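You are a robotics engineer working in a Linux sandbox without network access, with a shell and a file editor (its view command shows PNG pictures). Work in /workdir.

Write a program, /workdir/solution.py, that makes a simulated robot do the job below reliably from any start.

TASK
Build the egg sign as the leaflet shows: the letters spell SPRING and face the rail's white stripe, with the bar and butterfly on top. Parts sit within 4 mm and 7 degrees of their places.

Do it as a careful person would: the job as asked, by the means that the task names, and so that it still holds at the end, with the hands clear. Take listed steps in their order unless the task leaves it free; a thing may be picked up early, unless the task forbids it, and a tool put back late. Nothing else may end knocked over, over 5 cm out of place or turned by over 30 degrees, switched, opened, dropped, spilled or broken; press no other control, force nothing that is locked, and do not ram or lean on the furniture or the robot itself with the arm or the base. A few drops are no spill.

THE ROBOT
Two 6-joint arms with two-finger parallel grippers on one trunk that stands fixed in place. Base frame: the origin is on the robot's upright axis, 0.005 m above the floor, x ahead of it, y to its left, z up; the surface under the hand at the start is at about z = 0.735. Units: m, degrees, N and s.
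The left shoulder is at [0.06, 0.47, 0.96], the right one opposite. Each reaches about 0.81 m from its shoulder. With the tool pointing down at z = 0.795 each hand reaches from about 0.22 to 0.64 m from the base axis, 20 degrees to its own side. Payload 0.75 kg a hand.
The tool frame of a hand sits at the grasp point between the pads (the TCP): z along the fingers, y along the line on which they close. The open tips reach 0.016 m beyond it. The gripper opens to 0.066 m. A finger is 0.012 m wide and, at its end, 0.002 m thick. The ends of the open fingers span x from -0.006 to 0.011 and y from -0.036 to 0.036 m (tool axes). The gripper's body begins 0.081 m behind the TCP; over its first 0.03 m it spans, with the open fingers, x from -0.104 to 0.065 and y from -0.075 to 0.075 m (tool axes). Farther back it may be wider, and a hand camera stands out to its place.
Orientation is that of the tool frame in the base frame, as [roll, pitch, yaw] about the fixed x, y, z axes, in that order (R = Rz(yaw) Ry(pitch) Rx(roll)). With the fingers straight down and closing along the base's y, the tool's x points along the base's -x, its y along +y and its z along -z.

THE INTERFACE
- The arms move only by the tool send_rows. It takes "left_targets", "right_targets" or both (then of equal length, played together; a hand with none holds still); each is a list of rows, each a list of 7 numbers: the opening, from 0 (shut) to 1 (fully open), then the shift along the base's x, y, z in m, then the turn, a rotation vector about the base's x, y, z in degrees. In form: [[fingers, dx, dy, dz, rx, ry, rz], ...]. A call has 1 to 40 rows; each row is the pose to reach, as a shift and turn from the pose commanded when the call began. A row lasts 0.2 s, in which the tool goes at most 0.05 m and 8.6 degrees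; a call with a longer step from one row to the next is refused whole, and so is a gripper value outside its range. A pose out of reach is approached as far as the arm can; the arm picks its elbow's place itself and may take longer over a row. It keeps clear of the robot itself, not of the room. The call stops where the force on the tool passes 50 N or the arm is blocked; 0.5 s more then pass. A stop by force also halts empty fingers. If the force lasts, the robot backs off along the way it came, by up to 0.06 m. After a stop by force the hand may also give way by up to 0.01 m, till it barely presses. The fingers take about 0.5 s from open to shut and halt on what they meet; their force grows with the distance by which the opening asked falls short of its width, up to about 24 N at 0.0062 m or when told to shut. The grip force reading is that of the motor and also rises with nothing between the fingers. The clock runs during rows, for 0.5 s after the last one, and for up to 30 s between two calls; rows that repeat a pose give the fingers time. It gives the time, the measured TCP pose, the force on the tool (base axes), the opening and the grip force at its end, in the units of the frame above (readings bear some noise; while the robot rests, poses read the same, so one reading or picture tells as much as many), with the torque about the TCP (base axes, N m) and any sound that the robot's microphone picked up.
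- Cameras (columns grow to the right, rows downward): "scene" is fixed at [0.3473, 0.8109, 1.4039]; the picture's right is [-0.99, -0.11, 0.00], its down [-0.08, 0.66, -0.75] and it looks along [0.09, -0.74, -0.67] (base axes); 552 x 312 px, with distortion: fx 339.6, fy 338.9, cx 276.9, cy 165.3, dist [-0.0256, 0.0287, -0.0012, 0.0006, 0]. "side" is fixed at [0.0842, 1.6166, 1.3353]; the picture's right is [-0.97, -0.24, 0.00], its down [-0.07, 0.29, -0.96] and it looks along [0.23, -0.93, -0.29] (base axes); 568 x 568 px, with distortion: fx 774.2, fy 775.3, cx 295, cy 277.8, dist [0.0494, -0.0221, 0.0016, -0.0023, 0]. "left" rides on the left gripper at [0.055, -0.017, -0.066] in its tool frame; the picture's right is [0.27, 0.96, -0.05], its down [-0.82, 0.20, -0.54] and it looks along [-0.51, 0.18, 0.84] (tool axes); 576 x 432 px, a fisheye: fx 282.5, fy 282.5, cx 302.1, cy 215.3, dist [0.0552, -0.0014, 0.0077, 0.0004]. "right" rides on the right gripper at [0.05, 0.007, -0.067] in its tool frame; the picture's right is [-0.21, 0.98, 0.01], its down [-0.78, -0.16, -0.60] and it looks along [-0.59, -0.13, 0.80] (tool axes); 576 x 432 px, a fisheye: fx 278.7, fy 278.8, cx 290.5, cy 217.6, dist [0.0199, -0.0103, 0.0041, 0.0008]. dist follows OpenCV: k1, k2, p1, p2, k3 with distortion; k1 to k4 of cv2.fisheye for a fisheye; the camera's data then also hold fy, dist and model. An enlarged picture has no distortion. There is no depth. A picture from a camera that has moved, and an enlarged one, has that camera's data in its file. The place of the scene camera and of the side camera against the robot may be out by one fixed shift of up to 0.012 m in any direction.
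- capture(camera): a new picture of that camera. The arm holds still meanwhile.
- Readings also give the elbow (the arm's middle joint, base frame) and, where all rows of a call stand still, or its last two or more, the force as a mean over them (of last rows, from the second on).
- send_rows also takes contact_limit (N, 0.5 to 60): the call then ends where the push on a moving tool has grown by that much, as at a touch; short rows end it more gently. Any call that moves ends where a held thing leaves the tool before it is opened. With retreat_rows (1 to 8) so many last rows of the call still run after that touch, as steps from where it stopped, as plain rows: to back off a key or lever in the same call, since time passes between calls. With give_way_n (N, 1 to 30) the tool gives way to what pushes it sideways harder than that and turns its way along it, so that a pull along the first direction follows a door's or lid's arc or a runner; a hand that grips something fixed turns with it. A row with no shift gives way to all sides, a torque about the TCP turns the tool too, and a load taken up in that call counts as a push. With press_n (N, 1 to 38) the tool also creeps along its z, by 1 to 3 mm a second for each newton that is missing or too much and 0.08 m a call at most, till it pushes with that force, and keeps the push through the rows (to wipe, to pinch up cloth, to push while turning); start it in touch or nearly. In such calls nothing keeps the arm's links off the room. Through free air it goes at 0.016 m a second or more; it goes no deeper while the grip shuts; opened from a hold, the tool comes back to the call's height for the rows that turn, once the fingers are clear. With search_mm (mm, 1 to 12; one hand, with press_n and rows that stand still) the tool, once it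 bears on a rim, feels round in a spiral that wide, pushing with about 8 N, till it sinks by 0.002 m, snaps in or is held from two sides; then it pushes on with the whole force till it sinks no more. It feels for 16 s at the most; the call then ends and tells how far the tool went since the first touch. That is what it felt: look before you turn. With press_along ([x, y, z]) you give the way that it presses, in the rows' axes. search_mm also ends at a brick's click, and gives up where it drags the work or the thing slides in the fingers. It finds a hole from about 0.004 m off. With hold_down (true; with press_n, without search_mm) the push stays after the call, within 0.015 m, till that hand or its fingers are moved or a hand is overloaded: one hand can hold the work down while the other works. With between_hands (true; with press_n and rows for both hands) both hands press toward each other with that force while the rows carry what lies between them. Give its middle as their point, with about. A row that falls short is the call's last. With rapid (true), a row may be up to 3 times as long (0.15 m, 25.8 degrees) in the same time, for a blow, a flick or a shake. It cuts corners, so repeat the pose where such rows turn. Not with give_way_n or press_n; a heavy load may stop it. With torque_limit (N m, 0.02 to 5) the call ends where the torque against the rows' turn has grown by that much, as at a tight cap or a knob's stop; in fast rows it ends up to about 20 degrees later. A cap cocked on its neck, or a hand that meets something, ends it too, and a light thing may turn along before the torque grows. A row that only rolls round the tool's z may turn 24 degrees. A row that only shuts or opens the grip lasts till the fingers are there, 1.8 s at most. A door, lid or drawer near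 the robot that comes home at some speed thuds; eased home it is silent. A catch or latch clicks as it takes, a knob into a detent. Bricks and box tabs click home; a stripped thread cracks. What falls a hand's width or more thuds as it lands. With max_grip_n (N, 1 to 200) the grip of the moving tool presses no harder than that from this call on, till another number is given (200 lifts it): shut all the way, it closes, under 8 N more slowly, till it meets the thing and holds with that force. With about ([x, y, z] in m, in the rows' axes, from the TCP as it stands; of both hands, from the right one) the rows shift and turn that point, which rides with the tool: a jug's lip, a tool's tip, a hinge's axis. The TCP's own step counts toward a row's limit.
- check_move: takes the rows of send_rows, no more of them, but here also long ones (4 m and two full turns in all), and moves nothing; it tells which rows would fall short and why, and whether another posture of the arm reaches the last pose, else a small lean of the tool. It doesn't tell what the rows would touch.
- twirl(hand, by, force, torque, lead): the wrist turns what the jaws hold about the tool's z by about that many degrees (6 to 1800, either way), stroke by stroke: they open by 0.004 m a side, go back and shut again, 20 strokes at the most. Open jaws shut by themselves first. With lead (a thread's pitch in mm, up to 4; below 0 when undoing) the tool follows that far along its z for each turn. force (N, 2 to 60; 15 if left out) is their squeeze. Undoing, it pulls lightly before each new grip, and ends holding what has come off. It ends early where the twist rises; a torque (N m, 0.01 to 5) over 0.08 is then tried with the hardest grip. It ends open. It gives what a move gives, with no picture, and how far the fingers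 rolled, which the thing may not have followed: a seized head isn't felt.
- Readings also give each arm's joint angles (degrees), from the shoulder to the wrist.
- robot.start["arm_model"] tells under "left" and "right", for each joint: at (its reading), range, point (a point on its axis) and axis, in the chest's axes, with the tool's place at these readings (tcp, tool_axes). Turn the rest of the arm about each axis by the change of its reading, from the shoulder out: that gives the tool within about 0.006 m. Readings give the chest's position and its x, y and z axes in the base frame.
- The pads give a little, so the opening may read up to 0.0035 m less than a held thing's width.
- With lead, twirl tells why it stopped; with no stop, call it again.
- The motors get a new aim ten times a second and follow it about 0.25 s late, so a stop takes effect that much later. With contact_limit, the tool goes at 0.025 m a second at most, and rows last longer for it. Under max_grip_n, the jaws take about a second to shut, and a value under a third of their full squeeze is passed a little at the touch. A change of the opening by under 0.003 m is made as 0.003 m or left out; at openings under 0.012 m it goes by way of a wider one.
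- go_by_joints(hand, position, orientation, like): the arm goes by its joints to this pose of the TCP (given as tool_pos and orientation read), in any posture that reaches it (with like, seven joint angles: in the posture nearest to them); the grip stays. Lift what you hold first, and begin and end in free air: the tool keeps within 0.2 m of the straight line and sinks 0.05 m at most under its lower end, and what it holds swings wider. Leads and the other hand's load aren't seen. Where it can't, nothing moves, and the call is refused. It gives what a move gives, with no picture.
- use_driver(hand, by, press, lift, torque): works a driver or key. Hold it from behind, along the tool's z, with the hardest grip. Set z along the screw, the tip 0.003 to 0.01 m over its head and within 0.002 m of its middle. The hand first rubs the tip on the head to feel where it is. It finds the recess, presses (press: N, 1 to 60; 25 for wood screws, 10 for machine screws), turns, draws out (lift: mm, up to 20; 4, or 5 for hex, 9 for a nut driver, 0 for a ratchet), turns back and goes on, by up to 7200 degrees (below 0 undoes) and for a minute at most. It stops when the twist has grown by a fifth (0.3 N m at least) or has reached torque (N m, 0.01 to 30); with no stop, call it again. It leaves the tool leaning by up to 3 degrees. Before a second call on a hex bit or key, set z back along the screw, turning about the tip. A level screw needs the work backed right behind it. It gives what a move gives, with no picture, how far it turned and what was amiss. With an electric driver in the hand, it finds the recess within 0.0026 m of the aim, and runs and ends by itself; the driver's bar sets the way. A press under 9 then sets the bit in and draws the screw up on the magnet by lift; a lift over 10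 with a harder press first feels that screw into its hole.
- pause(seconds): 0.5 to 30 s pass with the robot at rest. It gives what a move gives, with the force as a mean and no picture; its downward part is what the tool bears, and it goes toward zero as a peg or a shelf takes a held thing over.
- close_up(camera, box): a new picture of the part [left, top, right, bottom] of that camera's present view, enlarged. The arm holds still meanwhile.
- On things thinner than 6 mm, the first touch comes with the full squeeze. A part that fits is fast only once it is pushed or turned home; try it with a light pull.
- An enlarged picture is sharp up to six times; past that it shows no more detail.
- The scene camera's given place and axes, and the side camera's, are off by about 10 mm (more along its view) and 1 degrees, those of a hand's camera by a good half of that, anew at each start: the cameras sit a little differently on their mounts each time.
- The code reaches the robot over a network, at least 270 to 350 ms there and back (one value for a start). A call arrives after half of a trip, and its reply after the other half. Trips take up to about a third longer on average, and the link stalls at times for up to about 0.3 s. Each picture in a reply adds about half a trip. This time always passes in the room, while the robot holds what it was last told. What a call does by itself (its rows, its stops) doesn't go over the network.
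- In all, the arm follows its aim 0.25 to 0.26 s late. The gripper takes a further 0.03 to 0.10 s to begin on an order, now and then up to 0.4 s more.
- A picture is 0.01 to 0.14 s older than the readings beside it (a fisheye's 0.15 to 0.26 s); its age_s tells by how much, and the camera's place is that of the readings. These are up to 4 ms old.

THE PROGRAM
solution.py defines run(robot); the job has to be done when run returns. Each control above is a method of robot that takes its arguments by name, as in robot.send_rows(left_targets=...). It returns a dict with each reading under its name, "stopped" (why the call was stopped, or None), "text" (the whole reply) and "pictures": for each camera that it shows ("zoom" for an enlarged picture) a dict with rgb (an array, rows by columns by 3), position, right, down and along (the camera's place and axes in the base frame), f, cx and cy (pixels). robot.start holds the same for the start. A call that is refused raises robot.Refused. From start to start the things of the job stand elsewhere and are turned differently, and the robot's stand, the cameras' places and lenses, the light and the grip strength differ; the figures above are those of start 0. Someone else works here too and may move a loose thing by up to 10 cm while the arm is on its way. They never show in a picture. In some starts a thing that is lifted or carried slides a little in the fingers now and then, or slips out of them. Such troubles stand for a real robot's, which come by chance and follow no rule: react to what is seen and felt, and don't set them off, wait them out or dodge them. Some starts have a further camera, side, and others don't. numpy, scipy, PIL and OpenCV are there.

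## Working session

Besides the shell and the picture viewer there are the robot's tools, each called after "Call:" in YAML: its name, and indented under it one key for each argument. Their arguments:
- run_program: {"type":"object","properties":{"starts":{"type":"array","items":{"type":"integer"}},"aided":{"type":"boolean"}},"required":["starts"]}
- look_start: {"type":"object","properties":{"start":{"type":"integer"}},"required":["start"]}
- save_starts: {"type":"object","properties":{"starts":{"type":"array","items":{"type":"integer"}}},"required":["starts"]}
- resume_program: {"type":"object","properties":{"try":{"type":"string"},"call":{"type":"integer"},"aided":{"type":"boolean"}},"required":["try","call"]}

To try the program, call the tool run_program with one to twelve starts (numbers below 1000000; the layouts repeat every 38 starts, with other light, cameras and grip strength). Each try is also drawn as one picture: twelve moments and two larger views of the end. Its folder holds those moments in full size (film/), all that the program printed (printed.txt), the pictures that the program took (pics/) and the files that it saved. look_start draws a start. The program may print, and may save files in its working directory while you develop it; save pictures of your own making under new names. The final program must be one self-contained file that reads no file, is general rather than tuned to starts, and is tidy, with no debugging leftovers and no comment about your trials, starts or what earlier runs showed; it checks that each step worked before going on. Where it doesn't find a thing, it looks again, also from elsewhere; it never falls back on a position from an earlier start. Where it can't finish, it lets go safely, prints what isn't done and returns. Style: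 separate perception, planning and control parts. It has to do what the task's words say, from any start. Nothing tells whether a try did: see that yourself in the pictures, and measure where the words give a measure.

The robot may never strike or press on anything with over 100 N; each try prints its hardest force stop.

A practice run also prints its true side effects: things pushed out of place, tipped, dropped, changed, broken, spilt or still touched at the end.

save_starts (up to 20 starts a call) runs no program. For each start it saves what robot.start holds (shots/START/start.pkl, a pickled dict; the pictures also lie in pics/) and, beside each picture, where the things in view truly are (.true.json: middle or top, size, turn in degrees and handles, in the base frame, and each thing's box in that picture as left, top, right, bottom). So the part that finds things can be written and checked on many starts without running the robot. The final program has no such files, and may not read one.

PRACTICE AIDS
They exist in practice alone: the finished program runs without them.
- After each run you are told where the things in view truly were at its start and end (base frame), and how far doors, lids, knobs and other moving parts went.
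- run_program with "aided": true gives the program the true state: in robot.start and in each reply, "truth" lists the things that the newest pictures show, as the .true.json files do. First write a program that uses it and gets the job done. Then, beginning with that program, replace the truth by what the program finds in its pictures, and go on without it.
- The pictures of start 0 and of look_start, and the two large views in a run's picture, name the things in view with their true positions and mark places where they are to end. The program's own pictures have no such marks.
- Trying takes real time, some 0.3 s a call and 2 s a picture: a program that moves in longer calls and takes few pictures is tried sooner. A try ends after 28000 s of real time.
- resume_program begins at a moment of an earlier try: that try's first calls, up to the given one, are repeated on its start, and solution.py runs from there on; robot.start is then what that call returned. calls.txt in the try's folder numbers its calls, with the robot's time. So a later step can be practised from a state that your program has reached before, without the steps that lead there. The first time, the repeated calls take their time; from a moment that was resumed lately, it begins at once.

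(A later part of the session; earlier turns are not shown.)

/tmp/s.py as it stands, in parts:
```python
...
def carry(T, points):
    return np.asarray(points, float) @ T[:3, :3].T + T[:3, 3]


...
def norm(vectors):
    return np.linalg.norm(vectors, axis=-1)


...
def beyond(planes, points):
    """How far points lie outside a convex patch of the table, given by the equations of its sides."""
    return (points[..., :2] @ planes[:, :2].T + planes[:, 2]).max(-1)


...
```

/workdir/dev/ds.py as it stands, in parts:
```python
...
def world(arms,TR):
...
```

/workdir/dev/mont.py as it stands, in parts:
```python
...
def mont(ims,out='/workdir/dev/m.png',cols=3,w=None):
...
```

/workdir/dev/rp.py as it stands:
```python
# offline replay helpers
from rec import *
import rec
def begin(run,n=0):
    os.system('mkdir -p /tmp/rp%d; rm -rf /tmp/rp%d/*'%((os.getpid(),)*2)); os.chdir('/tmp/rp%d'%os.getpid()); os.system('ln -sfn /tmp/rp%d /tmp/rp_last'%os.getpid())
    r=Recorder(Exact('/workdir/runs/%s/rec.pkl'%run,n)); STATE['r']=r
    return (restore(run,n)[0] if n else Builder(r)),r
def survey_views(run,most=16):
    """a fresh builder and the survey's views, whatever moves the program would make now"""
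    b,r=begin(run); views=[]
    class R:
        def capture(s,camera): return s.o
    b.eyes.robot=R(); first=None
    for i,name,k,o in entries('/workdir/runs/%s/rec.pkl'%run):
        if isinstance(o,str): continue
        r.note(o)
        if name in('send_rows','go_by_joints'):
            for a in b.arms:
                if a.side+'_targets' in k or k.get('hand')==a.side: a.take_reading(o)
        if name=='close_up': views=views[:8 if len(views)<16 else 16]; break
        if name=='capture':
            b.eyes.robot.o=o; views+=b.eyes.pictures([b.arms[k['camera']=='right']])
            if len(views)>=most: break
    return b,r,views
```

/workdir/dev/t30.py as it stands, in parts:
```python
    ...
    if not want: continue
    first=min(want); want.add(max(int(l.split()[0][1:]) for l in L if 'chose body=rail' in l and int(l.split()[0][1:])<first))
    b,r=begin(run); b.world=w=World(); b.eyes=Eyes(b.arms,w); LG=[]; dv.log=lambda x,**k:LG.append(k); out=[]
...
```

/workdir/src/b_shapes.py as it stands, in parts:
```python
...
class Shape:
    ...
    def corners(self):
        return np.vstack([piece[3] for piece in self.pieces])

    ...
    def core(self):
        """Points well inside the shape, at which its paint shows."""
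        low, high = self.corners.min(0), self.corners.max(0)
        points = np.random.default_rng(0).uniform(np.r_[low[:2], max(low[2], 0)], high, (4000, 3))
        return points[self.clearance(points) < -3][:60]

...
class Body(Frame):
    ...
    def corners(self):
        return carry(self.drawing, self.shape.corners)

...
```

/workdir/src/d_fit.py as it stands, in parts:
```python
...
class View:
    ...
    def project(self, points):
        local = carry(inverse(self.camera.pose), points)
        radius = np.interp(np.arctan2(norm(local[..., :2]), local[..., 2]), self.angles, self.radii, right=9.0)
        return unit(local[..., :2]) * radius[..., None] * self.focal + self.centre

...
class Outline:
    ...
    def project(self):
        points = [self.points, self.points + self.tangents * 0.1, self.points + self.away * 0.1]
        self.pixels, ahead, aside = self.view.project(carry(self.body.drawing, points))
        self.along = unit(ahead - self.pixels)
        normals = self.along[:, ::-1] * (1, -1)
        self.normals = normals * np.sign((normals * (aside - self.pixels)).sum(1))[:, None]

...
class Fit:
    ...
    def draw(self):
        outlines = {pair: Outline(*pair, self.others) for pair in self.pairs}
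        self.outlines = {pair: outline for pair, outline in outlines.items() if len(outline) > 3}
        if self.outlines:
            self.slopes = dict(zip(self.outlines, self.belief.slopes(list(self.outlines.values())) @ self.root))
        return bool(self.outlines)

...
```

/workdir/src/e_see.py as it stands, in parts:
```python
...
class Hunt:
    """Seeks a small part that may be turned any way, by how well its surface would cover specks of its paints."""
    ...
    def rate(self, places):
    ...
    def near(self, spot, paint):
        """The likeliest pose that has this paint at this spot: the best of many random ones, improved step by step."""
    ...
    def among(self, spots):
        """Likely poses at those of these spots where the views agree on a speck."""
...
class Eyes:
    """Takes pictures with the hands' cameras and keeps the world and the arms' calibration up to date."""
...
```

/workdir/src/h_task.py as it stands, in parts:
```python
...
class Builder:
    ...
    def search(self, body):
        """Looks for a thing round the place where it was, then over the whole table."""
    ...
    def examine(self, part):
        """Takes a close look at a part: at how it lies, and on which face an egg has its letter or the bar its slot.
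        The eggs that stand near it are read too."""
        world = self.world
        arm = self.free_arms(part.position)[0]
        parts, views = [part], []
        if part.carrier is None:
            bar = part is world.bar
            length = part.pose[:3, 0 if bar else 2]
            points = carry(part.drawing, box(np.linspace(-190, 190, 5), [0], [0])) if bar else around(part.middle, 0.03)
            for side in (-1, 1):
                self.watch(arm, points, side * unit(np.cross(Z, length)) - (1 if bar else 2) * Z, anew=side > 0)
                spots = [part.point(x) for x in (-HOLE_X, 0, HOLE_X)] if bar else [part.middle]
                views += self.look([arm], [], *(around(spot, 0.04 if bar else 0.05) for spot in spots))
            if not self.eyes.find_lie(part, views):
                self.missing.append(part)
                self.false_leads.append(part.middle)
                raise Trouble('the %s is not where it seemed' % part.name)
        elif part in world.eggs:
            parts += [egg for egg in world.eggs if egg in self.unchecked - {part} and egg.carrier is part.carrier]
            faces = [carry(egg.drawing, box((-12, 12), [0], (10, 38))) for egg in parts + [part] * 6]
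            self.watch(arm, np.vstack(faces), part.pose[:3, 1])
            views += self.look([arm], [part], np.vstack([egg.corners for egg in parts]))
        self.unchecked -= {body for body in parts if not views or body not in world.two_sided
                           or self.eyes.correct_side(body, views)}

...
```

```bash
cd /workdir; for s in 191 192 193 194 195; do echo "-- $s"; grep "==\|TROUBLE\|found=True\|DONE" runs/030_start$s/log.txt | sed -n '/DROP/,$p' | sed 's/chose body=//; s/ found=True//; s/TROUBLE/T/; s/share=//; s/DONE.*/DONE/; s/ is not where it seemed/ notthere/; s/side=//' | cut -c1-50 | uniq -f1 | tr '\n' ';'; echo; done
```

```text
-- 191
#55 == DROP spindle 1 at=[0.499 0.044 0.856];#57 T dropped;#64 spindle 1 0.6704;#70 spindle 1 0.8759;#70 == slide -60.0,20.0,0.0/0.0,0.0,0.0 right;#92 == slide 0.0,20.0,0.0/-0.0,0.0,10.0 right;#110 == slide 0.0,0.0,0.0/-0.0,0.0,10.0 right;#126 == take spindle 1 left cost=1.248 grasp=5;#143 == put spindle 1 cost=0.03049 home=True;#175 DONE;#178 == take egg I right cost=0.02553 grasp=6;#190 == put egg I cost=0.02107 home=True;#193 == DROP egg I at=[ 0.472 -0.18   0.812];#195 T dropped;#201 egg I 0.6472;#207 egg I 0.8433;#207 == slide -20.0,-60.0,0.0/-0.0,-0.0,50.0 right;#224 == slide 0.0,40.0,0.0/-0.0,0.0,20.0 right;#243 == slide 0.0,-20.0,0.0/0.0,0.0,0.0 right;#261 == take egg I right cost=2.243 grasp=19;#275 == put egg I cost=0.1295 home=True;#305 DONE;#305 == take egg G right cost=0 grasp=0;#316 == put egg G cost=0 home=True;#318 == DROP egg G at=[ 0.472 -0.315  0.814];#320 T dropped;#327 egg G 0.6075;#333 T the egg G notthere;#341 egg G 0.7089;#347 T the egg G notthere;#356 egg G 0.6769;#362 T the egg G notthere;#365 rail 0.9374;#367 rail 0.9755;#369 rail 0.9465;#372 rail 0.9331;#375 rail 0.9393;#377 rail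 0.9168;#415 T the egg G cannot be found;#426 egg G 0.5825;
-- 192
#74 == DROP spindle 1 at=[0.403 0.155 0.819];#76 T dropped;#85 spindle 1 0.6126;#91 T the spindle 1 notthere;#102 spindle 1 0.5632;#109 T the spindle 1 notthere;#114 spindle 1 0.7026;#120 T the spindle 1 notthere;#122 rail 0.9715;#124 rail 0.9964;#126 rail 0.9867;#129 rail 1;#141 spindle 1 0.62;#147 T the spindle 1 notthere;#167 spindle 1 0.565;#173 T the spindle 1 notthere;#178 spindle 1 0.741;#184 T the spindle 1 notthere;#190 spindle 1 0.6161;#196 T the spindle 1 notthere;#198 rail 0.9749;#200 rail 1;#203 rail 0.9842;#207 rail 1;#230 spindle 1 0.6419;#236 T the spindle 1 notthere;#250 spindle 1 0.6235;#256 T the spindle 1 notthere;#264 spindle 1 0.6505;
-- 193
#77 == DROP spindle 2 at=[ 0.47  -0.015  0.853];#79 T dropped;#86 spindle 2 0.9593;#92 spindle 2 0.9396;#92 == take spindle 2 right cost=0.5278 grasp=3;#106 == put spindle 2 cost=0 home=True;#137 DONE;#140 == take egg P right cost=0.121 grasp=8;#153 == put egg P cost=0.0756 home=True;#156 == DROP egg P at=[0.346 0.096 0.891];#158 T dropped;#165 egg P 0.6645;#171 T the egg P notthere;#209 T the egg P cannot be found;
-- 194
#68 == DROP spindle 1 at=[0.506 0.237 0.842];#70 T dropped;#88 spindle 1 0.7772;#94 T the spindle 1 notthere;#108 spindle 1 0.6811;#114 T the spindle 1 notthere;#129 spindle 1 0.7083;#135 T the spindle 1 notthere;#138 rail 0.9926;#140 rail 0.993;#142 rail 1;#145 rail 0.9984;#147 rail 1;#149 rail 0.9975;#160 spindle 1 0.5516;#166 T the spindle 1 notthere;#181 spindle 1 0.6464;#187 T the spindle 1 notthere;#196 spindle 1 0.6316;#202 T the spindle 1 notthere;#207 spindle 1 0.5993;#214 T the spindle 1 notthere;#218 rail 1;#222 rail 0.998;#225 rail 1;#230 rail 0.9905;#252 spindle 1 0.6753;#258 T the spindle 1 notthere;#263 spindle 1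 0.6543;#269 T the spindle 1 notthere;#284 spindle 1 0.6804;
-- 195
#52 == DROP spindle 2 at=[0.332 0.181 0.834];#54 T dropped;#61 spindle 2 0.7128;#67 T the spindle 2 notthere;#95 spindle 2 0.5798;#101 spindle 2 0.8529;#101 == take spindle 2 left cost=22.42 grasp=5;#102 T the left arm cannot reach there;#102 == take spindle 2 left cost=22.42 grasp=5;#103 T the left arm cannot reach there;#106 rail 1;#108 rail 0.9696;#110 rail 0.9665;#113 rail 0.994;#115 rail 0.9875;#117 rail 0.9943;#117 == take spindle 2 left cost=28.4 grasp=8;#134 T the fingers missed the spindle 2;#135 == take spindle 2 left cost=29.06 grasp=8;#154 T the fingers missed the spindle 2;#155 == take spindle 2 left cost=28.34 grasp=8;#171 T the fingers missed the spindle 2;#172 == take spindle 2 left cost=29.23 grasp=8;#186 == put spindle 2 cost=0 home=True;#217 DONE;#220 == take egg P right cost=0 grasp=0;#232 == put egg P cost=0 home=True;#236 == DROP egg P at=[ 0.35  -0.251  0.816];#238 T dropped;#244 egg P 0.9006;#250 egg P 0.9606;#250 == take egg P right cost=7.491 grasp=22;#261 == hand over egg P cost=5.305;#279 == put egg P cost=0.6015 home=True;#310 DONE;#310 == take egg R right cost=0 grasp=0;#321 == put egg R cost=0 home=True;#324 == DROP egg R at=[ 0.495 -0.284  0.877];#326 T dropped;#338 egg R 0.6153;#344 T the egg R notthere;
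```

```bash
cd /workdir/dev; export OMP_NUM_THREADS=1; cat > t32.py <<'E'
# replays a search and shows the hunt: run:checkpoint:x,y,z ...
from rp import *
IM=[]
for a in sys.argv[1:]:
    run,n,c=a.split(':'); c=np.array(eval(c)); b,r=begin(run,int(n)); p=b.missing[0]
    def hunt(s,part,views,spots,least):
        h=Hunt(part,views,s.world.known); G=h.among(spots); g=h.near(c,part.shape.paint)
        print(run,len(views),h.rate(G),[int(norm(carry(x,part.shape.core.mean(0)*part.mm)-c)/MM) for x in G],h.rate(g[None]),'desk %.3f'%beyond(b.room.desk,c))
        for v in views[:2]:
            im=draw(v,[]); z=part.shape.corners[:,2]*part.mm
            for k,T in enumerate([g,*G]): cv2.line(im,*[tuple(x) for x in v.project(carry(T,[(0,0,z.min()),(0,0,z.max())])).astype(int)],(0,0,255) if k else (0,255,0),1)
            IM.extend([im]+[cv2.cvtColor(np.uint8(np.clip(h.specks[v,k]+.5,0,1.5)*170),cv2.COLOR_GRAY2BGR) for k in part.shape.skin])
        raise KeyboardInterrupt
    Eyes.hunt=hunt
    try: b.search(p)
    except KeyboardInterrupt: pass
mont(IM,cols=6,w=330)
E
ls ../runs/030_start192/ck | head -8 | tr '\n' ' '; ls ../runs/030_start193/ck | tr '\n' ' ';  ls ../runs/030_start194/ck | head -8 | tr '\n' ' '; ls ../runs/030_start195/ck | tail -5 | tr '\n' ' '; python t32.py 030_start192:79:.335,.171,.746 030_start193:161:.227,.063,.738 030_start194:73:.442,.238,.773 030_start195:328:.48,-.286,.782
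```

```text
060.pkl 072.pkl 078.pkl 085.pkl 091.pkl 102.pkl 109.pkl 114.pkl 063.pkl 074.pkl 081.pkl 086.pkl 092.pkl 106.pkl 137.pkl 140.pkl 153.pkl 160.pkl 165.pkl 171.pkl 209.pkl 056.pkl 066.pkl 072.pkl 088.pkl 094.pkl 108.pkl 114.pkl 129.pkl 310.pkl 321.pkl 328.pkl 338.pkl 344.pkl Traceback (most recent call last):
  File "/workdir/dev/t32.py", line 5, in <module>
    run,n,c=a.split(':'); c=np.array(eval(c)); b,r=begin(run,int(n)); p=b.missing[0]
                                                   ~~~~~^^^^^^^^^^^^
  File "/workdir/dev/rp.py", line 7, in begin
    return (restore(run,n)[0] if n else Builder(r)),r
            ~~~~~~~^^^^^^^
  File "/workdir/dev/rec.py", line 104, in restore
    STATE['r'].n=n; return _U(open('/workdir/runs/%s/ck/%03d.pkl'%(run,n),'rb')).load()
                              ~~~~^^^^^^^^^^^^^^^^^^^^^^^^^^^^^^^^^^^^^^^^^^^^^
FileNotFoundError: [Errno 2] No such file or directory: '/workdir/runs/030_start192/ck/079.pkl'
```

```bash
cd /workdir && ls dev runs | head -100 && wc -l src/*.py && cat dev/main2.py && df -h . | tail -1
```

```text
dev:
P.json
__pycache__
bench.py
build.py
bundle.pkl
bundle.py
bv.py
dr.py
ds.py
dv.py
ed.py
fin.py
m.png
m0.png
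m1.png
main1.py
main2.py
main3.py
main4.py
mont.py
mv.py
rec.py
replay.py
res8.pkl
rp.py
sol_024.py
src_024
t1.py
t10.py
t11.py
t12.py
t13.py
t14.py
t15.py
t16.py
t17.py
t18.py
t19.py
t2.py
t20.py
t21.py
t22.py
t23.py
t24.py
t25.py
t26.py
t27.py
t28.py
t29.py
t3.py
t30.py
t31.py
t32.py
t4.py
t5.py
t6.py
t7.py
t8.py
t9.py
tab.py
tm.py
top.py
tr.sh
tw.py
v1.py
v2.py
v3.py
v4.py
v5.py
v6.py
v7.py
xl.py

runs:
022_start30
022_start33
022_start37
022_start41
022_start6
023_start100
023_start101
023_start102
023_start103
023_start104
023_start107
023_start108
023_start110
023_start111
023_start112
023_start114
023_start115
024_start116
024_start118
024_start121
024_start123
024_start125
024_start126
025_start127
025_start128
   165 src/a_head.py
   372 src/b_shapes.py
   319 src/c_control.py
   380 src/d_fit.py
   476 src/e_see.py
   195 src/f_room.py
   417 src/g_plan.py
   533 src/h_task.py
  2857 total
import sys; sys.path.insert(0,'/workdir/dev')
from rec import *
RESUME=None
def run(robot):
    r=Recorder(robot); STATE['r']=r; STATE['most']=8
    b=restore(*RESUME)[0] if RESUME else Builder(r)
    try: print(b.build()); b.withdraw()
    except KeyboardInterrupt: print('too many troubles')
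    except Exception: traceback.print_exc(-2)
    r.save(); T=r.capture(camera='scene').get('truth')
    print(sum(s.done for s in b.steps),'done',STATE.get('troubles',0),'troubles',round(time.time()-STATE['t']),round(time.process_time()),verdict(T) if T else '')
/dev/vda        252G   27G   55G  34% /
```

```bash
cd /workdir && cat src/h_task.py
```

```text
# ====================================================================== task

# Where a hand looks over the table, for the left one: x, y, height over the table, heading and lean in degrees.
LOOKOUTS = [(0.28, 0.12, 0.39, -15, 2), (0.30, 0.30, 0.40, 0, 4), (0.48, 0.42, 0.37, -80, 8), (0.42, 0.17, 0.35, 70, 0)]
MORE_LOOKOUTS = [(0.42, 0.35, 0.42, 0, 18), (0.40, 0.12, 0.39, -15, 20), (0.32, 0.55, 0.40, 0, 8),
                 (0.26, 0.15, 0.38, 0, -8)]
PARKING = (0.26, 0.46, 0.38, 0, 0)
MOST_SURVEYS = 3
MOST_ACTIONS = 40
MOST_SETBACKS = 14
PATIENCE = 4


def around(centre, half):
    return centre + box(*[(-half, half)] * 3)


class Builder:
    def __init__(self, robot):
        self.troubles = (Trouble, robot.Refused)
        self.arms = left, right = [Arm(robot, side) for side in ('left', 'right')]
        left.other, right.other = right, left
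        self.world = self.eyes = self.room = self.planner = None
        self.steps, self.missing, self.unchecked = [], [], set()
        self.false_leads = collections.deque(maxlen=2)
        self.setbacks, self.last_trouble = 0, 'it does not stay in its seat'

    def step_of(self, part):
        return next(step for step in self.steps if step.part is part)

    # ---- getting about

    def lookout(self, arm, x, y, height, heading, lean):
        return shift(x, y * arm.sign, self.world.height + height) @ tool_down(heading * arm.sign * DEG, lean * DEG)

    def park(self, arm):
        goal = self.lookout(arm, *PARKING)
        if norm(goal[:3, 3] - arm.tool.position) > 0.05:
            self.travel(arm, goal, right_of_way=False)

    def travel(self, arm, goal, right_of_way=True):
        """Goes straight out from among the things, through free air, and straight in again."""
        self.back_off(arm)
        waypoints, lack = self.room.route(arm, self.room.way_out(arm, goal))
        if lack > 3 * MM and right_of_way and arm.other.held is None:
            self.park(arm.other)
            return self.travel(arm, goal, False)
        log('lack', lack=lack / MM) if lack > 3 * MM else None
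        if lack > 15 * MM:
            raise Trouble('the %s arm has no clear way' % arm.side)
        arm.glide(waypoints)
        if not arm.command_known:
            arm.synchronise()
        if norm(difference(goal, arm.kinematics.tool(waypoints[-1]))[:3]) > 0.01:
            arm.move_straight(goal, speed=0.4)

    def back_off(self, arm):
        goal = self.room.way_out(arm, arm.tool.pose)
        if norm(goal[:3, 3] - arm.tool.position) > 0.01:
            log('out', miss=difference(goal, arm.tool.pose), room=self.room.clearance(arm, goal[None])[0] / MM)
            arm.move_straight(goal, speed=0.3, free=False)

    def stand_by(self, arm):
        """Takes a held part out of the way, over the table on the arm's own side."""
        shoulder = arm.kinematics.shoulder
        outward = min((body.position - shoulder for body in self.world.bases), key=norm)[:2]
        place = shoulder[:2] + unit(outward) * min(norm(outward), 0.5)
        self.travel(arm, shift(*place, self.world.height + 0.24) @ tool_down(np.arctan2(*outward[::-1])))

    def make_way(self, arm, tools):
        centres, radii = arm_balls(arm, np.array(tools), self.room.balls(arm))
        if arm.other.held is None and self.room.arm_gaps(centres, radii, arm.other, [arm.other.tool.pose]).min() < 0.02:
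            self.park(arm.other)

    def free_arms(self, point):
        """The empty hands, the one nearer to the point first."""
        return sorted((arm for arm in self.arms if arm.held is None), key=lambda arm: norm(point - arm.kinematics.shoulder))

    # ---- looking

    def view_rail(self, arm, bearing=0):
        """Looks at the whole rail from a side, and tells whether the view fits."""
        rail = self.world.rail
        outward = unit((rail.position - arm.kinematics.shoulder) * (1, 1, 0))
        self.watch(arm, carry(rail.drawing, RAIL_TOP * (1.2, 2, 1)), about_z(bearing * DEG) @ outward - 1.5 * Z, anew=bearing != 0)
        return self.eyes.calibrate(self.eyes.picture(arm))

    def find_rail(self):
        for lookout, arm in itertools.product(LOOKOUTS + MORE_LOOKOUTS, self.arms):
            self.travel(arm, self.lookout(arm, *lookout))
            whole = self.eyes.calibrate(self.eyes.picture(arm))
            glimpsed = self.world.rail.parent is not None
            if whole or (glimpsed and self.view_rail(arm)):
                return arm
            self.park(arm)
        raise Trouble('the rail cannot be found')

    def calibrate(self, arm):
        """Looks at the rail from three sides, which tells the errors of the arm's joints."""
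        good = 0
        for bearing in (0, 70, -70, 35, -35, 0):
            good += self.view_rail(arm, bearing)
            log('calibrate', good=good, errors=(arm.errors.state[:6] / DEG).round(1))
            if good == 3:
                return
        raise Trouble('the views of the %s camera do not agree' % arm.side)

    def find_kit(self, views):
        """Tells whether all of the kit is now known."""
        world, eyes = self.world, self.eyes
        stock = {world.letter_board: (world.eggs, EGG_SEATS),
                 world.spindle_board: (world.spindles + [world.butterfly], SPINDLE_SEATS + [BUTTERFLY_SEAT])}
        for board, (parts, places) in stock.items():
            if board not in world.known and eyes.find(board, views) and not eyes.stock(board, parts, places, views):
                eyes.forget(board)
        for body in world.known:
            eyes.learn_paint(body, views)
        world.bar.paints = world.rail.paints
        return all(board in world.known for board in stock) and eyes.find(world.bar, views)

    def survey(self):
        """Starts afresh: calibrates the arms and finds the kit."""
        self.world = world = World()
        self.missing = []
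        self.eyes = Eyes(self.arms, world)
        self.room = Room(world, self.arms)
        self.planner = Planner(world, self.room, self.arms)
        for arm in sorted(self.arms, key=lambda arm: -abs(arm.tool.position[1])):
            arm.synchronise()
            self.park(arm)
        first = self.find_rail()
        views = []
        for lookouts in (LOOKOUTS, MORE_LOOKOUTS):
            for arm in (first, first.other):
                self.park(arm.other)
                if lookouts is LOOKOUTS:
                    self.calibrate(arm)
                for lookout in lookouts:
                    self.travel(arm, self.lookout(arm, *lookout))
                    views += self.look([arm], [])
            if self.find_kit(views):
                self.room.mark_out(views)
                self.steps, self.unchecked = leaflet_steps(world), set(world.two_sided)
                return
        raise Trouble('the kit cannot be found')

    def watch(self, arm, points, direction, other_tools=(), anew=False):
        """Brings a hand's camera to where it sees the points, about along the direction or against it; if anew, then
        not as it sees them now. After each setback it favours another side."""
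        favour = about_z(2.4 * self.setbacks)[:, 0] * 0.4 * (self.setbacks > 0)
        now = unit(points.mean(0) - arm.stance.camera.position) * anew

        def cost(sights, distances):
            return distances - np.abs(sights @ unit(direction)) + sights @ favour + 4 * np.maximum(sights @ now - 0.8, 0)

        goal = self.room.viewpoint(arm, points, cost, other_tools)
        if goal is None:
            self.park(arm)
        else:
            self.travel(arm, goal)

    def look(self, arms, wanted, *close_ups, strict=True):
        """Brings the world up to date. A rail that has been moved counts as lost until it is seen as a whole."""
        rail, was = self.world.rail, self.world.rail.position
        views = self.eyes.pictures(arms, close_ups)
        lost = self.eyes.update(views, wanted)
        if norm(rail.position - was) > 0.025 and rail not in self.missing:
            lost.append(rail)
        log('look', lost=[body.name for body in lost], views=views, known=self.world.known)
        if lost and strict:
            self.missing += [body for body in lost if all(body is not arm.held for arm in self.arms)]
            raise Trouble('lost sight of the ' + lost[0].name)
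        return views

    def recognise(self, body, views):
        """Seeks a lost thing in these views: in its seats, then on the table, but not where it has just proved not to be."""
        world = self.world
        seats = [] if body in world.bases else [seat for seat in self.step_of(body).seats if world.occupant(seat) is None]
        if self.eyes.find_seated(body, views, seats):
            return True
        if body not in world.small_parts:
            return self.eyes.find(body, views)
        cells = GRID[beyond(self.room.desk, GRID) < 0.05]
        for place in self.false_leads:
            cells = cells[norm(cells - place[:2]) > 0.07]
        spots = np.vstack([level(cells, world.height + z * MM) for z in range(4, 60, 6)])
        return self.eyes.hunt(body, views, spots, 0.55)

    def search(self, body):
        """Looks for a thing round the place where it was, then over the whole table."""
        centre = np.r_[body.position[:2], self.world.height + 0.03]
        if body not in self.world.bases:
            self.note_lost(body)
        arms = self.free_arms(centre)
        if arms[0].other.held is not None:
            self.stand_by(arms[0].other)
        else:
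            self.park(arms[0].other)
        outward = unit((centre - arms[0].kinematics.shoulder) * (1, 1, 0))
        shadow = level(carry(body.drawing, body.shape.core[:20])[:, :2], centre[2])
        region = np.vstack([shadow + step for step in box((-0.08, 0.08), (-0.08, 0.08), [0])])
        moves = [functools.partial(self.watch, arms[0], region, outward + side * np.cross(Z, outward) - 2 * Z, anew=side > 0)
                 for side in (-1, 1)]
        moves += [functools.partial(self.travel, arm, self.lookout(arm, *lookout))
                  for lookouts in (LOOKOUTS, MORE_LOOKOUTS) for arm in arms for lookout in lookouts]
        views = []
        for move in moves:
            move()
            views = views[-2:] + self.look(move.args[:1], [])
            if len(views) > 1 and self.recognise(body, views):
                self.missing = [other for other in self.missing if other is not body]
                self.unchecked.add(body)
                return
        raise Trouble('the %s cannot be found' % body.name)

    def examine(self, part):
        """Takes a close look at a part: at how it lies, and on which face an egg has its letter or the bar its slot.
        The eggs that stand near it are read too."""
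        world = self.world
        arm = self.free_arms(part.position)[0]
        parts, views = [part], []
        if part.carrier is None:
            bar = part is world.bar
            length = part.pose[:3, 0 if bar else 2]
            points = carry(part.drawing, box(np.linspace(-190, 190, 5), [0], [0])) if bar else around(part.middle, 0.03)
            for side in (-1, 1):
                self.watch(arm, points, side * unit(np.cross(Z, length)) - (1 if bar else 2) * Z, anew=side > 0)
                spots = [part.point(x) for x in (-HOLE_X, 0, HOLE_X)] if bar else [part.middle]
                views += self.look([arm], [], *(around(spot, 0.04 if bar else 0.05) for spot in spots))
            if not self.eyes.find_lie(part, views):
                self.missing.append(part)
                self.false_leads.append(part.middle)
                raise Trouble('the %s is not where it seemed' % part.name)
        elif part in world.eggs:
            parts += [egg for egg in world.eggs if egg in self.unchecked - {part} and egg.carrier is part.carrier]
            faces = [carry(egg.drawing, box((-12, 12), [0], (10, 38))) for egg in parts + [part] * 6]
            self.watch(arm, np.vstack(faces), part.pose[:3, 1])
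            views += self.look([arm], [part], np.vstack([egg.corners for egg in parts]))
        self.unchecked -= {body for body in parts if not views or body not in world.two_sided
                           or self.eyes.correct_side(body, views)}

    # ---- handling

    def grip(self, body, hold):
        arm, grasp = hold.arm, hold.grasp

        def goal(short=0.0):
            return hold.tool(body.pose) @ shift(z=-short)

        planned = goal()
        self.make_way(arm, [goal(), goal(0.1)])
        self.travel(arm, goal(0.06))
        arm.set_fingers(grasp.opening)
        self.look([arm], [body])
        if (np.abs(difference(goal(), planned)) > spreads(20, 15)).any():
            self.unchecked.add(body)
            raise Trouble('the %s has moved' % body.name)
        arm.move_straight(goal(0.032))
        self.look([arm], [body], around(carry(goal(), PAD), 0.025))
        arm.settle(goal(0.030), PAD, 1.5, 1.5, 2)
        arm.move_straight(goal(0.012), speed=0.2)
        arm.settle(goal(0.012), PAD, 1.2, 1.2, 2)
        arm.move_straight(goal(), speed=0.15, free=False)
        arm.settle(goal(), PAD, 1.5, 1.5, 2)
        log('grip', arm=arm, miss=arm.miss(goal(), PAD))
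        blocked = norm(arm.miss(goal(), PAD)[:3]) > 6 * MM
        if not blocked:
            arm.set_fingers(0)
        log('shut', arm=arm, width=grasp.width)
        if blocked or abs(arm.opening + 0.7 * MM - grasp.width) > 3.5 * MM:
            self.eyes.belief.doubt(body, sliding(3, 3))
            self.let_go(arm, grasp.opening)
            raise Trouble('the fingers missed the %s' % body.name)

    def let_go(self, arm, opening):
        arm.relax()
        arm.set_fingers(opening)
        arm.held = None
        arm.move_straight(arm.tool.pose @ shift(z=-0.055), speed=0.4)
        arm.set_fingers(FULL_OPENING)

    def note_held(self, part, hold):
        self.eyes.place(part, hold.arm.tool.pose @ inverse(hold.grasp.pose), hold.arm.tool, spreads(1.5, 2))
        hold.arm.held = part

    def note_lost(self, part):
        part.put(part.pose)
        self.eyes.forget(part)
        self.missing.append(part)

    def slide_rail(self, hold, goal):
        arm, rail = hold.arm, self.world.rail
        self.grip(rail, hold)
        tools = [hold.tool(between(rail.pose, goal, share)) for share in np.linspace(0.1, 1, 10)]
        try:
            self.make_way(arm, tools)
            arm.move_straight(*tools, speed=0.25, free=False)
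            log('slid', arm=arm, miss=arm.miss(tools[-1], PAD))
        finally:
            end = arm.tool.pose @ inverse(hold.grasp.pose)
            self.eyes.place(rail, flat_pose(*end[:2, 3], yaw_of(end), self.world.height), self.world.table, sliding(4, 3))
            self.let_go(arm, hold.grasp.opening)
        arm.move_straight(arm.tool.pose @ shift(z=-0.07), speed=0.6)
        self.look([arm], [rail])

    def drag(self, part, arm, tool, pull):
        """Presses the shut fingers on a lying part and draws it along."""
        log('== drag ' + part.name, side=arm.side, pull=pull)
        self.make_way(arm, [tool, shift(*pull) @ tool])
        self.travel(arm, shift(z=0.03) @ tool @ shift(z=-0.05))
        was = part.pose
        self.look([arm], [part])
        tool = part.pose @ inverse(was) @ tool
        arm.set_fingers(0)
        self.missing.append(part)
        arm.move_straight(shift(z=0.03) @ tool, shift(z=-3 * MM) @ tool, speed=0.15, free=False)
        arm.move_straight(shift(*(pull - 3 * MM * Z)) @ tool, speed=0.15, free=False)
        log('dragged', arm=arm)
        arm.move_straight(shift(z=0.06) @ arm.tool.pose, speed=0.2, free=False)
        arm.set_fingers(FULL_OPENING)

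    def take(self, step, hold):
        arm, part = hold.arm, step.part
        log('== take ' + part.name, side=arm.side, cost=hold.cost, grasp=step.grasps.index(hold.grasp))
        self.grip(part, hold)
        self.eyes.jostle(part)
        self.note_held(part, hold)
        arm.move_straight(shift(z=step.depth + 8 * MM) @ arm.tool.pose, speed=0.12, free=False)
        log('lifted', arm=arm)

    def hand_over(self, part, hold):
        giver = hold.arm.other
        log('== hand over ' + part.name, cost=hold.cost)
        goal = self.planner.meeting(part, hold) @ inverse(part.state)
        self.make_way(giver, [goal])
        self.travel(giver, goal)
        self.eyes.loosen(part, 2, 5)
        self.eyes.belief.doubt(part, spreads(2.5, 3))
        self.grip(part, hold)
        self.note_held(part, hold)
        self.let_go(giver, giver.opening + 16 * MM)

    def lay_down(self, arm):
        """Leaves the held part on a bare spot of the table."""
        part = arm.held
        log('== lay down ' + part.name)
        goal = self.planner.bare_spot(arm)
        self.make_way(arm, [goal, shift(z=0.1) @ goal])
        self.travel(arm, shift(z=0.05) @ goal)
        arm.move_straight(goal, speed=0.15, free=False)
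        self.note_lost(part)
        self.let_go(arm, FULL_OPENING)

    def sight(self, step, slip, strict=True):
        """Both cameras look at a part and its seat. It may have slipped in the fingers by these millimetres and degrees."""
        part = step.part
        if part.carrier is None:
            self.eyes.loosen(part, *slip)
        whole = [part.corners] if len(step.tips) == 1 else []
        close_ups = [np.vstack(whole + [around(mouth, 0.015)]) for mouth in step.mouths]
        views = self.look(self.arms, [part, step.seat.body], *close_ups, strict=strict)
        log('  tips', at=(step.errors()[0] / MM).round(1).tolist(), angle=step.errors()[1] / DEG)
        return views

    def bring(self, step, hold):
        """Carries a part over its seat, with the other hand's camera looking on."""
        arm, part = hold.arm, step.part
        planned = hold.over(step, 0)
        self.make_way(arm, [planned, hold.over(step, 0.12)])
        self.travel(arm, self.room.way_out(arm, hold.over(step, step.depth + 5 * MM)))
        places = [*(step.mouths + 0.007 * Z), *(step.mouths + 0.03 * Z), *carry(part.pose, step.tips)]
        spots = np.vstack([around(place, 0.006) for place in places])
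        self.watch(arm.other, spots, planned[:3, 1], [planned, hold.over(step, 0.1)])
        views = self.sight(step, (2, 5))
        if part in self.world.two_sided and self.eyes.correct_side(part, views) < 0:
            raise Trouble('the %s is held the wrong way round' % part.name)
        if (np.abs(difference(hold.over(step, 0), planned)) > spreads(20, 12)).any():
            raise Trouble('the %s or its seat has moved' % part.name)

    def enter(self, step, hold):
        """Feels the tips of the held part into their seat."""
        arm = hold.arm
        for _ in range(4):
            arm.move_straight(hold.over(step, step.depth + 5 * MM))
            self.sight(step, (0.5, 1.5))
            arm.settle(hold.over(step, step.depth + 3 * MM), step.held_tip, (1.5, 1.5, 2.5), 1.2, 2)
            for radius in (step.search, 2 * step.search, 2 * step.search):
                if not step.entered:
                    arm.wiggle(hold.over(step, step.depth - 6 * MM), step.held_tip, radius)
                    log('enter', arm=arm, miss=arm.miss(hold.over(step, step.depth), step.held_tip))
            self.eyes.jostle(step.seat.body)
            if step.entered:
                self.sight(step, (1, 3))
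                if step.entered:
                    return
            rise = step.depth + 5 * MM - step.errors()[0][:, 2].min()
            arm.move_straight(shift(z=rise) @ arm.tool.pose, speed=0.2, free=False)
        raise Trouble('the %s did not find its way in' % step.part.name)

    def put(self, step, hold):
        arm = hold.arm
        log('== put ' + step.part.name, cost=hold.cost, home=step in self.steps)
        self.bring(step, hold)
        self.enter(step, hold)
        for _ in range(3):
            arm.wiggle(hold.over(step, -3 * MM), step.held_tip, 0.6 * MM, 10)
            self.eyes.jostle(step.seat.body)
            log('home', arm=arm, miss=arm.miss(hold.over(step, 0), step.held_tip))
            self.sight(step, (1, 2), strict=False)
            if step.errors()[0][:, 2].max() < 1.5 * MM:
                break
        self.eyes.place(step.part, step.seat.pose @ hold.spin, step.seat, play(step.part) + spreads((0, 0, 1), 0))
        self.let_go(arm, hold.grasp.opening)
        self.eyes.jostle(step.seat.body)
        self.sight(step, (0, 0))

    # ---- the job

    @property
    def holder(self):
        return next((arm for arm in self.arms if arm.held is not None), None)

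    def steps_left(self):
        return [step for step in self.steps if not step.check()]

    def built_in(self, part):
        world = self.world
        under_bar = part is not world.bar and part.carrier is world.rail and world.bar.carrier is world.rail
        return under_bar or len(world.group(part)) > 1

    def advance(self, steps):
        """Does the next thing that the first of these steps needs."""
        holder = self.holder
        step = steps[0] if holder is None else self.step_of(holder.held)
        if self.missing:
            return self.search(self.missing[0])
        if holder is None and self.built_in(step.part):
            raise Trouble('the %s does not sit right under the parts on top of it' % step.part.name)
        if holder is None and step.part in self.unchecked:
            return self.examine(step.part)
        slide = self.planner.slide(steps) if holder is None else None
        if slide:
            log('== slide', side=slide[0].arm.side, miss=difference(slide[1], self.world.rail.pose))
            return self.slide_rail(*slide)
        leg, hold = (step, self.planner.first_hold(step)) if holder is None else self.planner.next_hold(step, holder)
        drag = hold.cost >= UNWORKABLE and step.part.parent is self.world.table and self.planner.drag(step)
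        if drag:
            return self.drag(step.part, *drag)
        if hold.cost > HOPELESS:
            self.unchecked.add(step.part)
            raise Trouble('no hand can get at the %s or its seat' % step.part.name)
        if holder is None:
            return self.take(step, hold)
        return self.put(leg, hold) if hold.arm is holder else self.hand_over(step.part, hold)

    def inspect(self):
        """Looks over the whole sign. Where the bar sits right, so do the spindles."""
        rail = self.world.rail
        parts = [step.part for step in self.steps if step.part not in self.world.spindles]
        arm = self.free_arms(rail.position)[0]
        self.park(arm.other)
        self.watch(arm, np.array([part.middle for part in parts]), rail.pose[:3, 1])
        self.look([arm], parts, *(around(rail.point(x, 0, 85), 0.07) for x in (-115, 0, 115)))

    def regroup(self):
        """After a setback: notes a part that has left the fingers and gets the hands clear. Where setbacks pile up,
        it lays the part down to take it anew, and calibrates again."""
        for arm in sorted(self.arms, key=lambda arm: arm.held is not None):
            if arm.held is not None:
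                arm.set_fingers(0)
                if arm.opening < 3 * MM:
                    self.note_lost(arm.held)
                    arm.held = None
            self.back_off(arm)
            if arm.held is None and arm.fingers < 1:
                arm.set_fingers(FULL_OPENING)
        if self.steps and self.setbacks % PATIENCE == 0:
            if self.holder:
                self.lay_down(self.holder)
            for arm in self.arms if self.world.rail not in self.missing else []:
                self.eyes.belief.doubt(arm.errors, JOINT_DOUBT / 4)
                self.park(arm.other)
                self.calibrate(arm)

    def attempt(self, action, *arguments):
        """Tells whether the action went without trouble."""
        try:
            action(*arguments)
        except self.troubles as trouble:
            log('TROUBLE ' + str(trouble))
            self.setbacks += 1
            self.last_trouble = str(trouble)
            return False
        return True

    def build(self):
        """Works until the sign has passed its inspection, and tells whether it has."""
        actions = collections.Counter()
        while True:
            left = self.steps_left()
            log('state', builder=self) if self.steps else None
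            task = left[0] if left else self.inspect if self.steps else self.survey
            self.setbacks *= task in actions
            actions[task] += 1
            if actions[task] > (MOST_ACTIONS if left else MOST_SURVEYS) or self.setbacks > MOST_SETBACKS:
                return False
            if not (self.attempt(self.advance, left) if left else self.attempt(task)):
                self.attempt(self.regroup) or self.attempt(self.regroup)
            elif task == self.inspect and not self.steps_left():
                return True

    def withdraw(self):
        """Lets go of what is still held and takes both hands away from the work."""
        if self.holder:
            self.attempt(self.lay_down, self.holder)
        for arm in self.arms * 2:
            self.attempt(self.back_off, arm)
            self.attempt(self.park, arm)


def run(robot):
    builder = Builder(robot)
    try:
        built = builder.build()
    finally:
        builder.withdraw()
    if built:
        print('The egg sign is built.')
    else:
        undone = [step.part.name for step in builder.steps_left()] if builder.steps else ['the whole sign']
        print('Not done: %s (%s).' % (', '.join(undone) or 'the last check', builder.last_trouble))
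```

```bash
cd /workdir && cp dev/main2.py solution.py && for d in runs/02[2-8]_*; do rm -rf $d/pics; done; du -sh runs; cat dev/rec.py; cat dev/build.py
```

```text
22G	runs
# dev: recording / replaying robot, comparison with truth
from dv import *
import dv,traceback,os
class Recorder:
    def __init__(s,robot):
        s.r=robot; s.start=robot.start; s.Refused=robot.Refused; s.truth={}; s.note(robot.start); s.n=0; s.last=robot.start
        s.f=open('rec.pkl' if not isinstance(robot,Exact) else '/dev/null','wb'); s.keep('start',{},robot.start)
    def keep(s,*e): pickle.dump((s.n,*e),s.f); s.f.flush()
    def note(s,o):
        by={}
        for t in o.get('truth') or []: by.setdefault(t['name'],[]).append(t)
        for k,v in by.items():
            old=s.truth.get(k)
            if old and k not in('letter egg','beaded spindle','top bar','wooden butterfly') and len(v)==len(old)==1 and norm(np.array(v[0]['centre'])-old[0]['centre'])>.012: log('  (true: %s moved %s)'%(k,((np.array(v[0]['centre'])-old[0]['centre'])/MM).round()))
        s.truth.update(by)
    def __getattr__(s,name):
        def f(**k):
            try: o=getattr(s.r,name)(**k)
            except s.Refused as e: s.keep(name,k,str(e)); raise
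            s.n+=1; s.keep(name,k,o); s.note(o)
            if 'clock' in o: s.last=o
            for l in o.get('text','').split('\n'):
                if any(w in l for w in('reach','sound','thud')): log('  (%s)'%l[:150])
            return o
        return f
def entries(f):
    with open(f,'rb') as h:
        while h.peek(1): yield pickle.load(h)
class Replay:
    Refused=RuntimeError
    def __init__(s,f): s.log=pickle.load(open(f,'rb')); s.start=s.log[0][2]; s.i=1
    def reading(s):
        while s.i<len(s.log) and s.log[s.i][0]=='send_rows': s.i+=1
        return [l[2] for l in s.log[:s.i] if 'clock' in l[2]][-1]
    def capture(s,camera,box=None):
        s.reading(); s.i+=1; return s.log[s.i-1][2]
    close_up=capture
def replay_arms():
    def send(self,commands,fingers=None): self.take_reading(self.robot.r.reading()); self.command=self.angles
    dv.Arm.send=send; dv.Room.route=lambda s,arm,goal:([arm.kinematics.solve(goal)[0]],0)
TN={'rail':'slotted sign rail','letter board':'letter board','spindle board':'spindle board','bar':'top bar','butterfly':'wooden butterfly'}
def tname(b): return TN.get(b.name) or ('letter egg' if b.name.startswith('egg') else 'beaded spindle')
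def versus(b,truth):
    c=b.point(*(b.shape.corners.min(0)+b.shape.corners.max(0))/2); T=truth.get(tname(b))
    if not T: return None
    t=min(T,key=lambda t:norm(c-t['centre'])); per=360 if b.name[:3] in('rai','egg') or 'board' in b.name else 180
    return (c-t['centre'])/MM,0 if tname(b)=='beaded spindle' else (yaw_of(b.pose)/DEG-t['yaw']+per/2)%per-per/2,t
def report(w,truth,bodies=None):
    out=[]
    for b in bodies or w.bases+[w.bar]:
        v=versus(b,truth) if b in w.known else None
        out.append(b.name[:3]+(' %.0f,%.0f,%.0f/%.0f'%(*v[0],v[1]) if v else ' -')+(' tilt %.0f/%.0f'%(np.arccos(abs(b.pose[2,2]))/DEG,v[2]['tilt']) if v and b is w.bar else ''))
    return ' | '.join(out)

STATE={'t':time.time()}
def log(what,arm=None,miss=None,**k):
    r=STATE['r']; o=[what]
    if what=='state':
        b=k['builder']; checkpoint(b); done=[s.part for s in b.steps if s.done]; new=[p for p in done if p not in STATE.get('done',[])]; first='done' not in STATE; STATE['done']=done
        if not new and not first: return
        o=['DONE',report(b.world,r.truth,None if first else [b.world.rail]+new),'%ds'%(time.time()-STATE['t'])]; k={}
    if what.startswith('TROUBLE'):
        STATE['troubles']=STATE.get('troubles',0)+1+3*('cannot be found' in what)
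        if STATE['troubles']>STATE.get('most',99): raise KeyboardInterrupt
    if what=='look':
        os.makedirs('ov',exist_ok=True); kn=k.pop('known'); V=k.pop('views')
        for i,v in enumerate(V): cv2.imwrite('ov/%03d.jpg'%(r.n-len(V)+1+i),draw(v,kn))
        if not k['lost']: return
    if miss is not None: o.append('%.1f,%.1f,%.1f/%.1f,%.1f,%.1f'%(*miss[:3]/MM,*miss[3:]/DEG))
    if arm: o.append('op%.1f F%.0f,%.0f,%.0f'%(arm.opening/MM,*r.last[arm.side+'_force']))
    o+=['%s=%s'%(a,'%.4g'%b if isinstance(b,float) else b) for a,b in k.items()]
    with open('log.txt','a') as f: print('#%d'%r.n,*o,file=f)
dv.log=log
class Exact:
    class Refused(Exception): pass
    def __init__(s,f,n=0):
        s.it=entries(f); e=next(s.it); s.start=e[3]
        while e[0]<n: e=next(s.it)
    def __getattr__(s,name):
        def f(**k):
            i,n,kk,o=next(s.it); assert n==name,(i,n,name)
            if isinstance(o,str): raise s.Refused(o)
            return o
        return f
MOVES=[]
_follow=dv.Arm.follow; _send=dv.Arm.send
def _f(self,path,free=True,shake=0.): self._want=path[-1]; _follow(self,path,free,shake); MOVES[-1].update(free=free,heading=self.heading)
def _s(self,commands,fingers=None,**k):
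    m=dict(side=self.side,q0=self.angles,c0=self.command,c=np.array(commands),want=self.__dict__.pop('_want',None),held=self.held is not None)
    try: return _send(self,commands,fingers,**k)
    finally: m.update(q=self.angles,n=STATE['r'].n,F=STATE['r'].last[self.side+'_force'],M=STATE['r'].last[self.side+'_moment']); MOVES.append(m)
dv.Arm.follow=_f; dv.Arm.send=_s
Recorder.save=lambda s:pickle.dump(MOVES,open('moves.pkl','wb'))

class _P(pickle.Pickler):
    def persistent_id(s,o): return 'robot' if isinstance(o,Recorder) else None
class _U(pickle.Unpickler):
    def persistent_load(s,i): return STATE['r']
    def find_class(s,m,n): return STATE['r'].Refused if n=='Refused' else super().find_class(m,n)
def checkpoint(*things):
    os.makedirs('ck',exist_ok=True)
    with open('ck/%03d.pkl'%STATE['r'].n,'wb') as f: _P(f).dump(things)
def restore(run,n):
    STATE['r'].n=n; return _U(open('/workdir/runs/%s/ck/%03d.pkl'%(run,n),'rb')).load()

def verdict(T):
    """the worst true offsets of the parts from their places, from a list of true things"""
    by={}
    for t in T: by.setdefault(t['name'],[]).append(t)
    try:
        r=by['slotted sign rail'][0]; s=max(r['size'])/.34; R=flat_pose(*r['centre'][:2],r['yaw']*DEG,r['foot_top_z'][0])
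        loc=lambda t:carry(inverse(R),t['centre'])/MM/s
        want={'letter egg':[(x,0,46.6) for x in SLOT_XS],'beaded spindle':[(-156,0,70),(156,0,70)],'top bar':[(0,0,121)],'wooden butterfly':[(0,0,146.3)]}
        d=[];a=[]
        for n,W in want.items():
            L=sorted(by[n],key=lambda t:loc(t)[0]); assert len(L)==len(W)
            for t,w in zip(L,W):
                per={'letter egg':360,'beaded spindle':1e-9}.get(n,180)
                d.append(norm(loc(t)-w)); a.append(max(abs((t['yaw']-r['yaw']+per/2)%per-per/2),t['tilt'] if n!='beaded spindle' else min(t['tilt'],180-t['tilt'])))
        return '%s %.1fmm %.0fdeg'%('GOOD' if max(d)<4 and max(a)<7 else 'BAD',max(d),max(a))
    except (KeyError,AssertionError): return 'UNSEEN'
# concatenates the source parts into one file, without the log statements
import ast,glob,re,sys
text=''.join(open(f).read() for f in sorted(glob.glob('/workdir/src/*.py')))
drop=set()
for n in ast.walk(ast.parse(text)):
    if isinstance(n,ast.Expr):
        v=n.value.body if isinstance(n.value,ast.IfExp) else n.value
        if isinstance(v,ast.Call) and getattr(v.func,'id','')=='log': drop|=set(range(n.lineno,n.end_lineno+1))
text=''.join(l for i,l in enumerate(text.splitlines(True),1) if i not in drop)
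text=re.sub(r'\n+(# =====)',r'\n\n\n\1',text)
compile(text,'solution','exec'); assert not re.search(r'(?<![\w.])log\(\'',text)
open(sys.argv[1] if len(sys.argv)>1 else '/workdir/solution.py','w').write(text)
print(len(text.splitlines()),'lines;',sum(len(l)>120 for l in text.splitlines()),'long')
```

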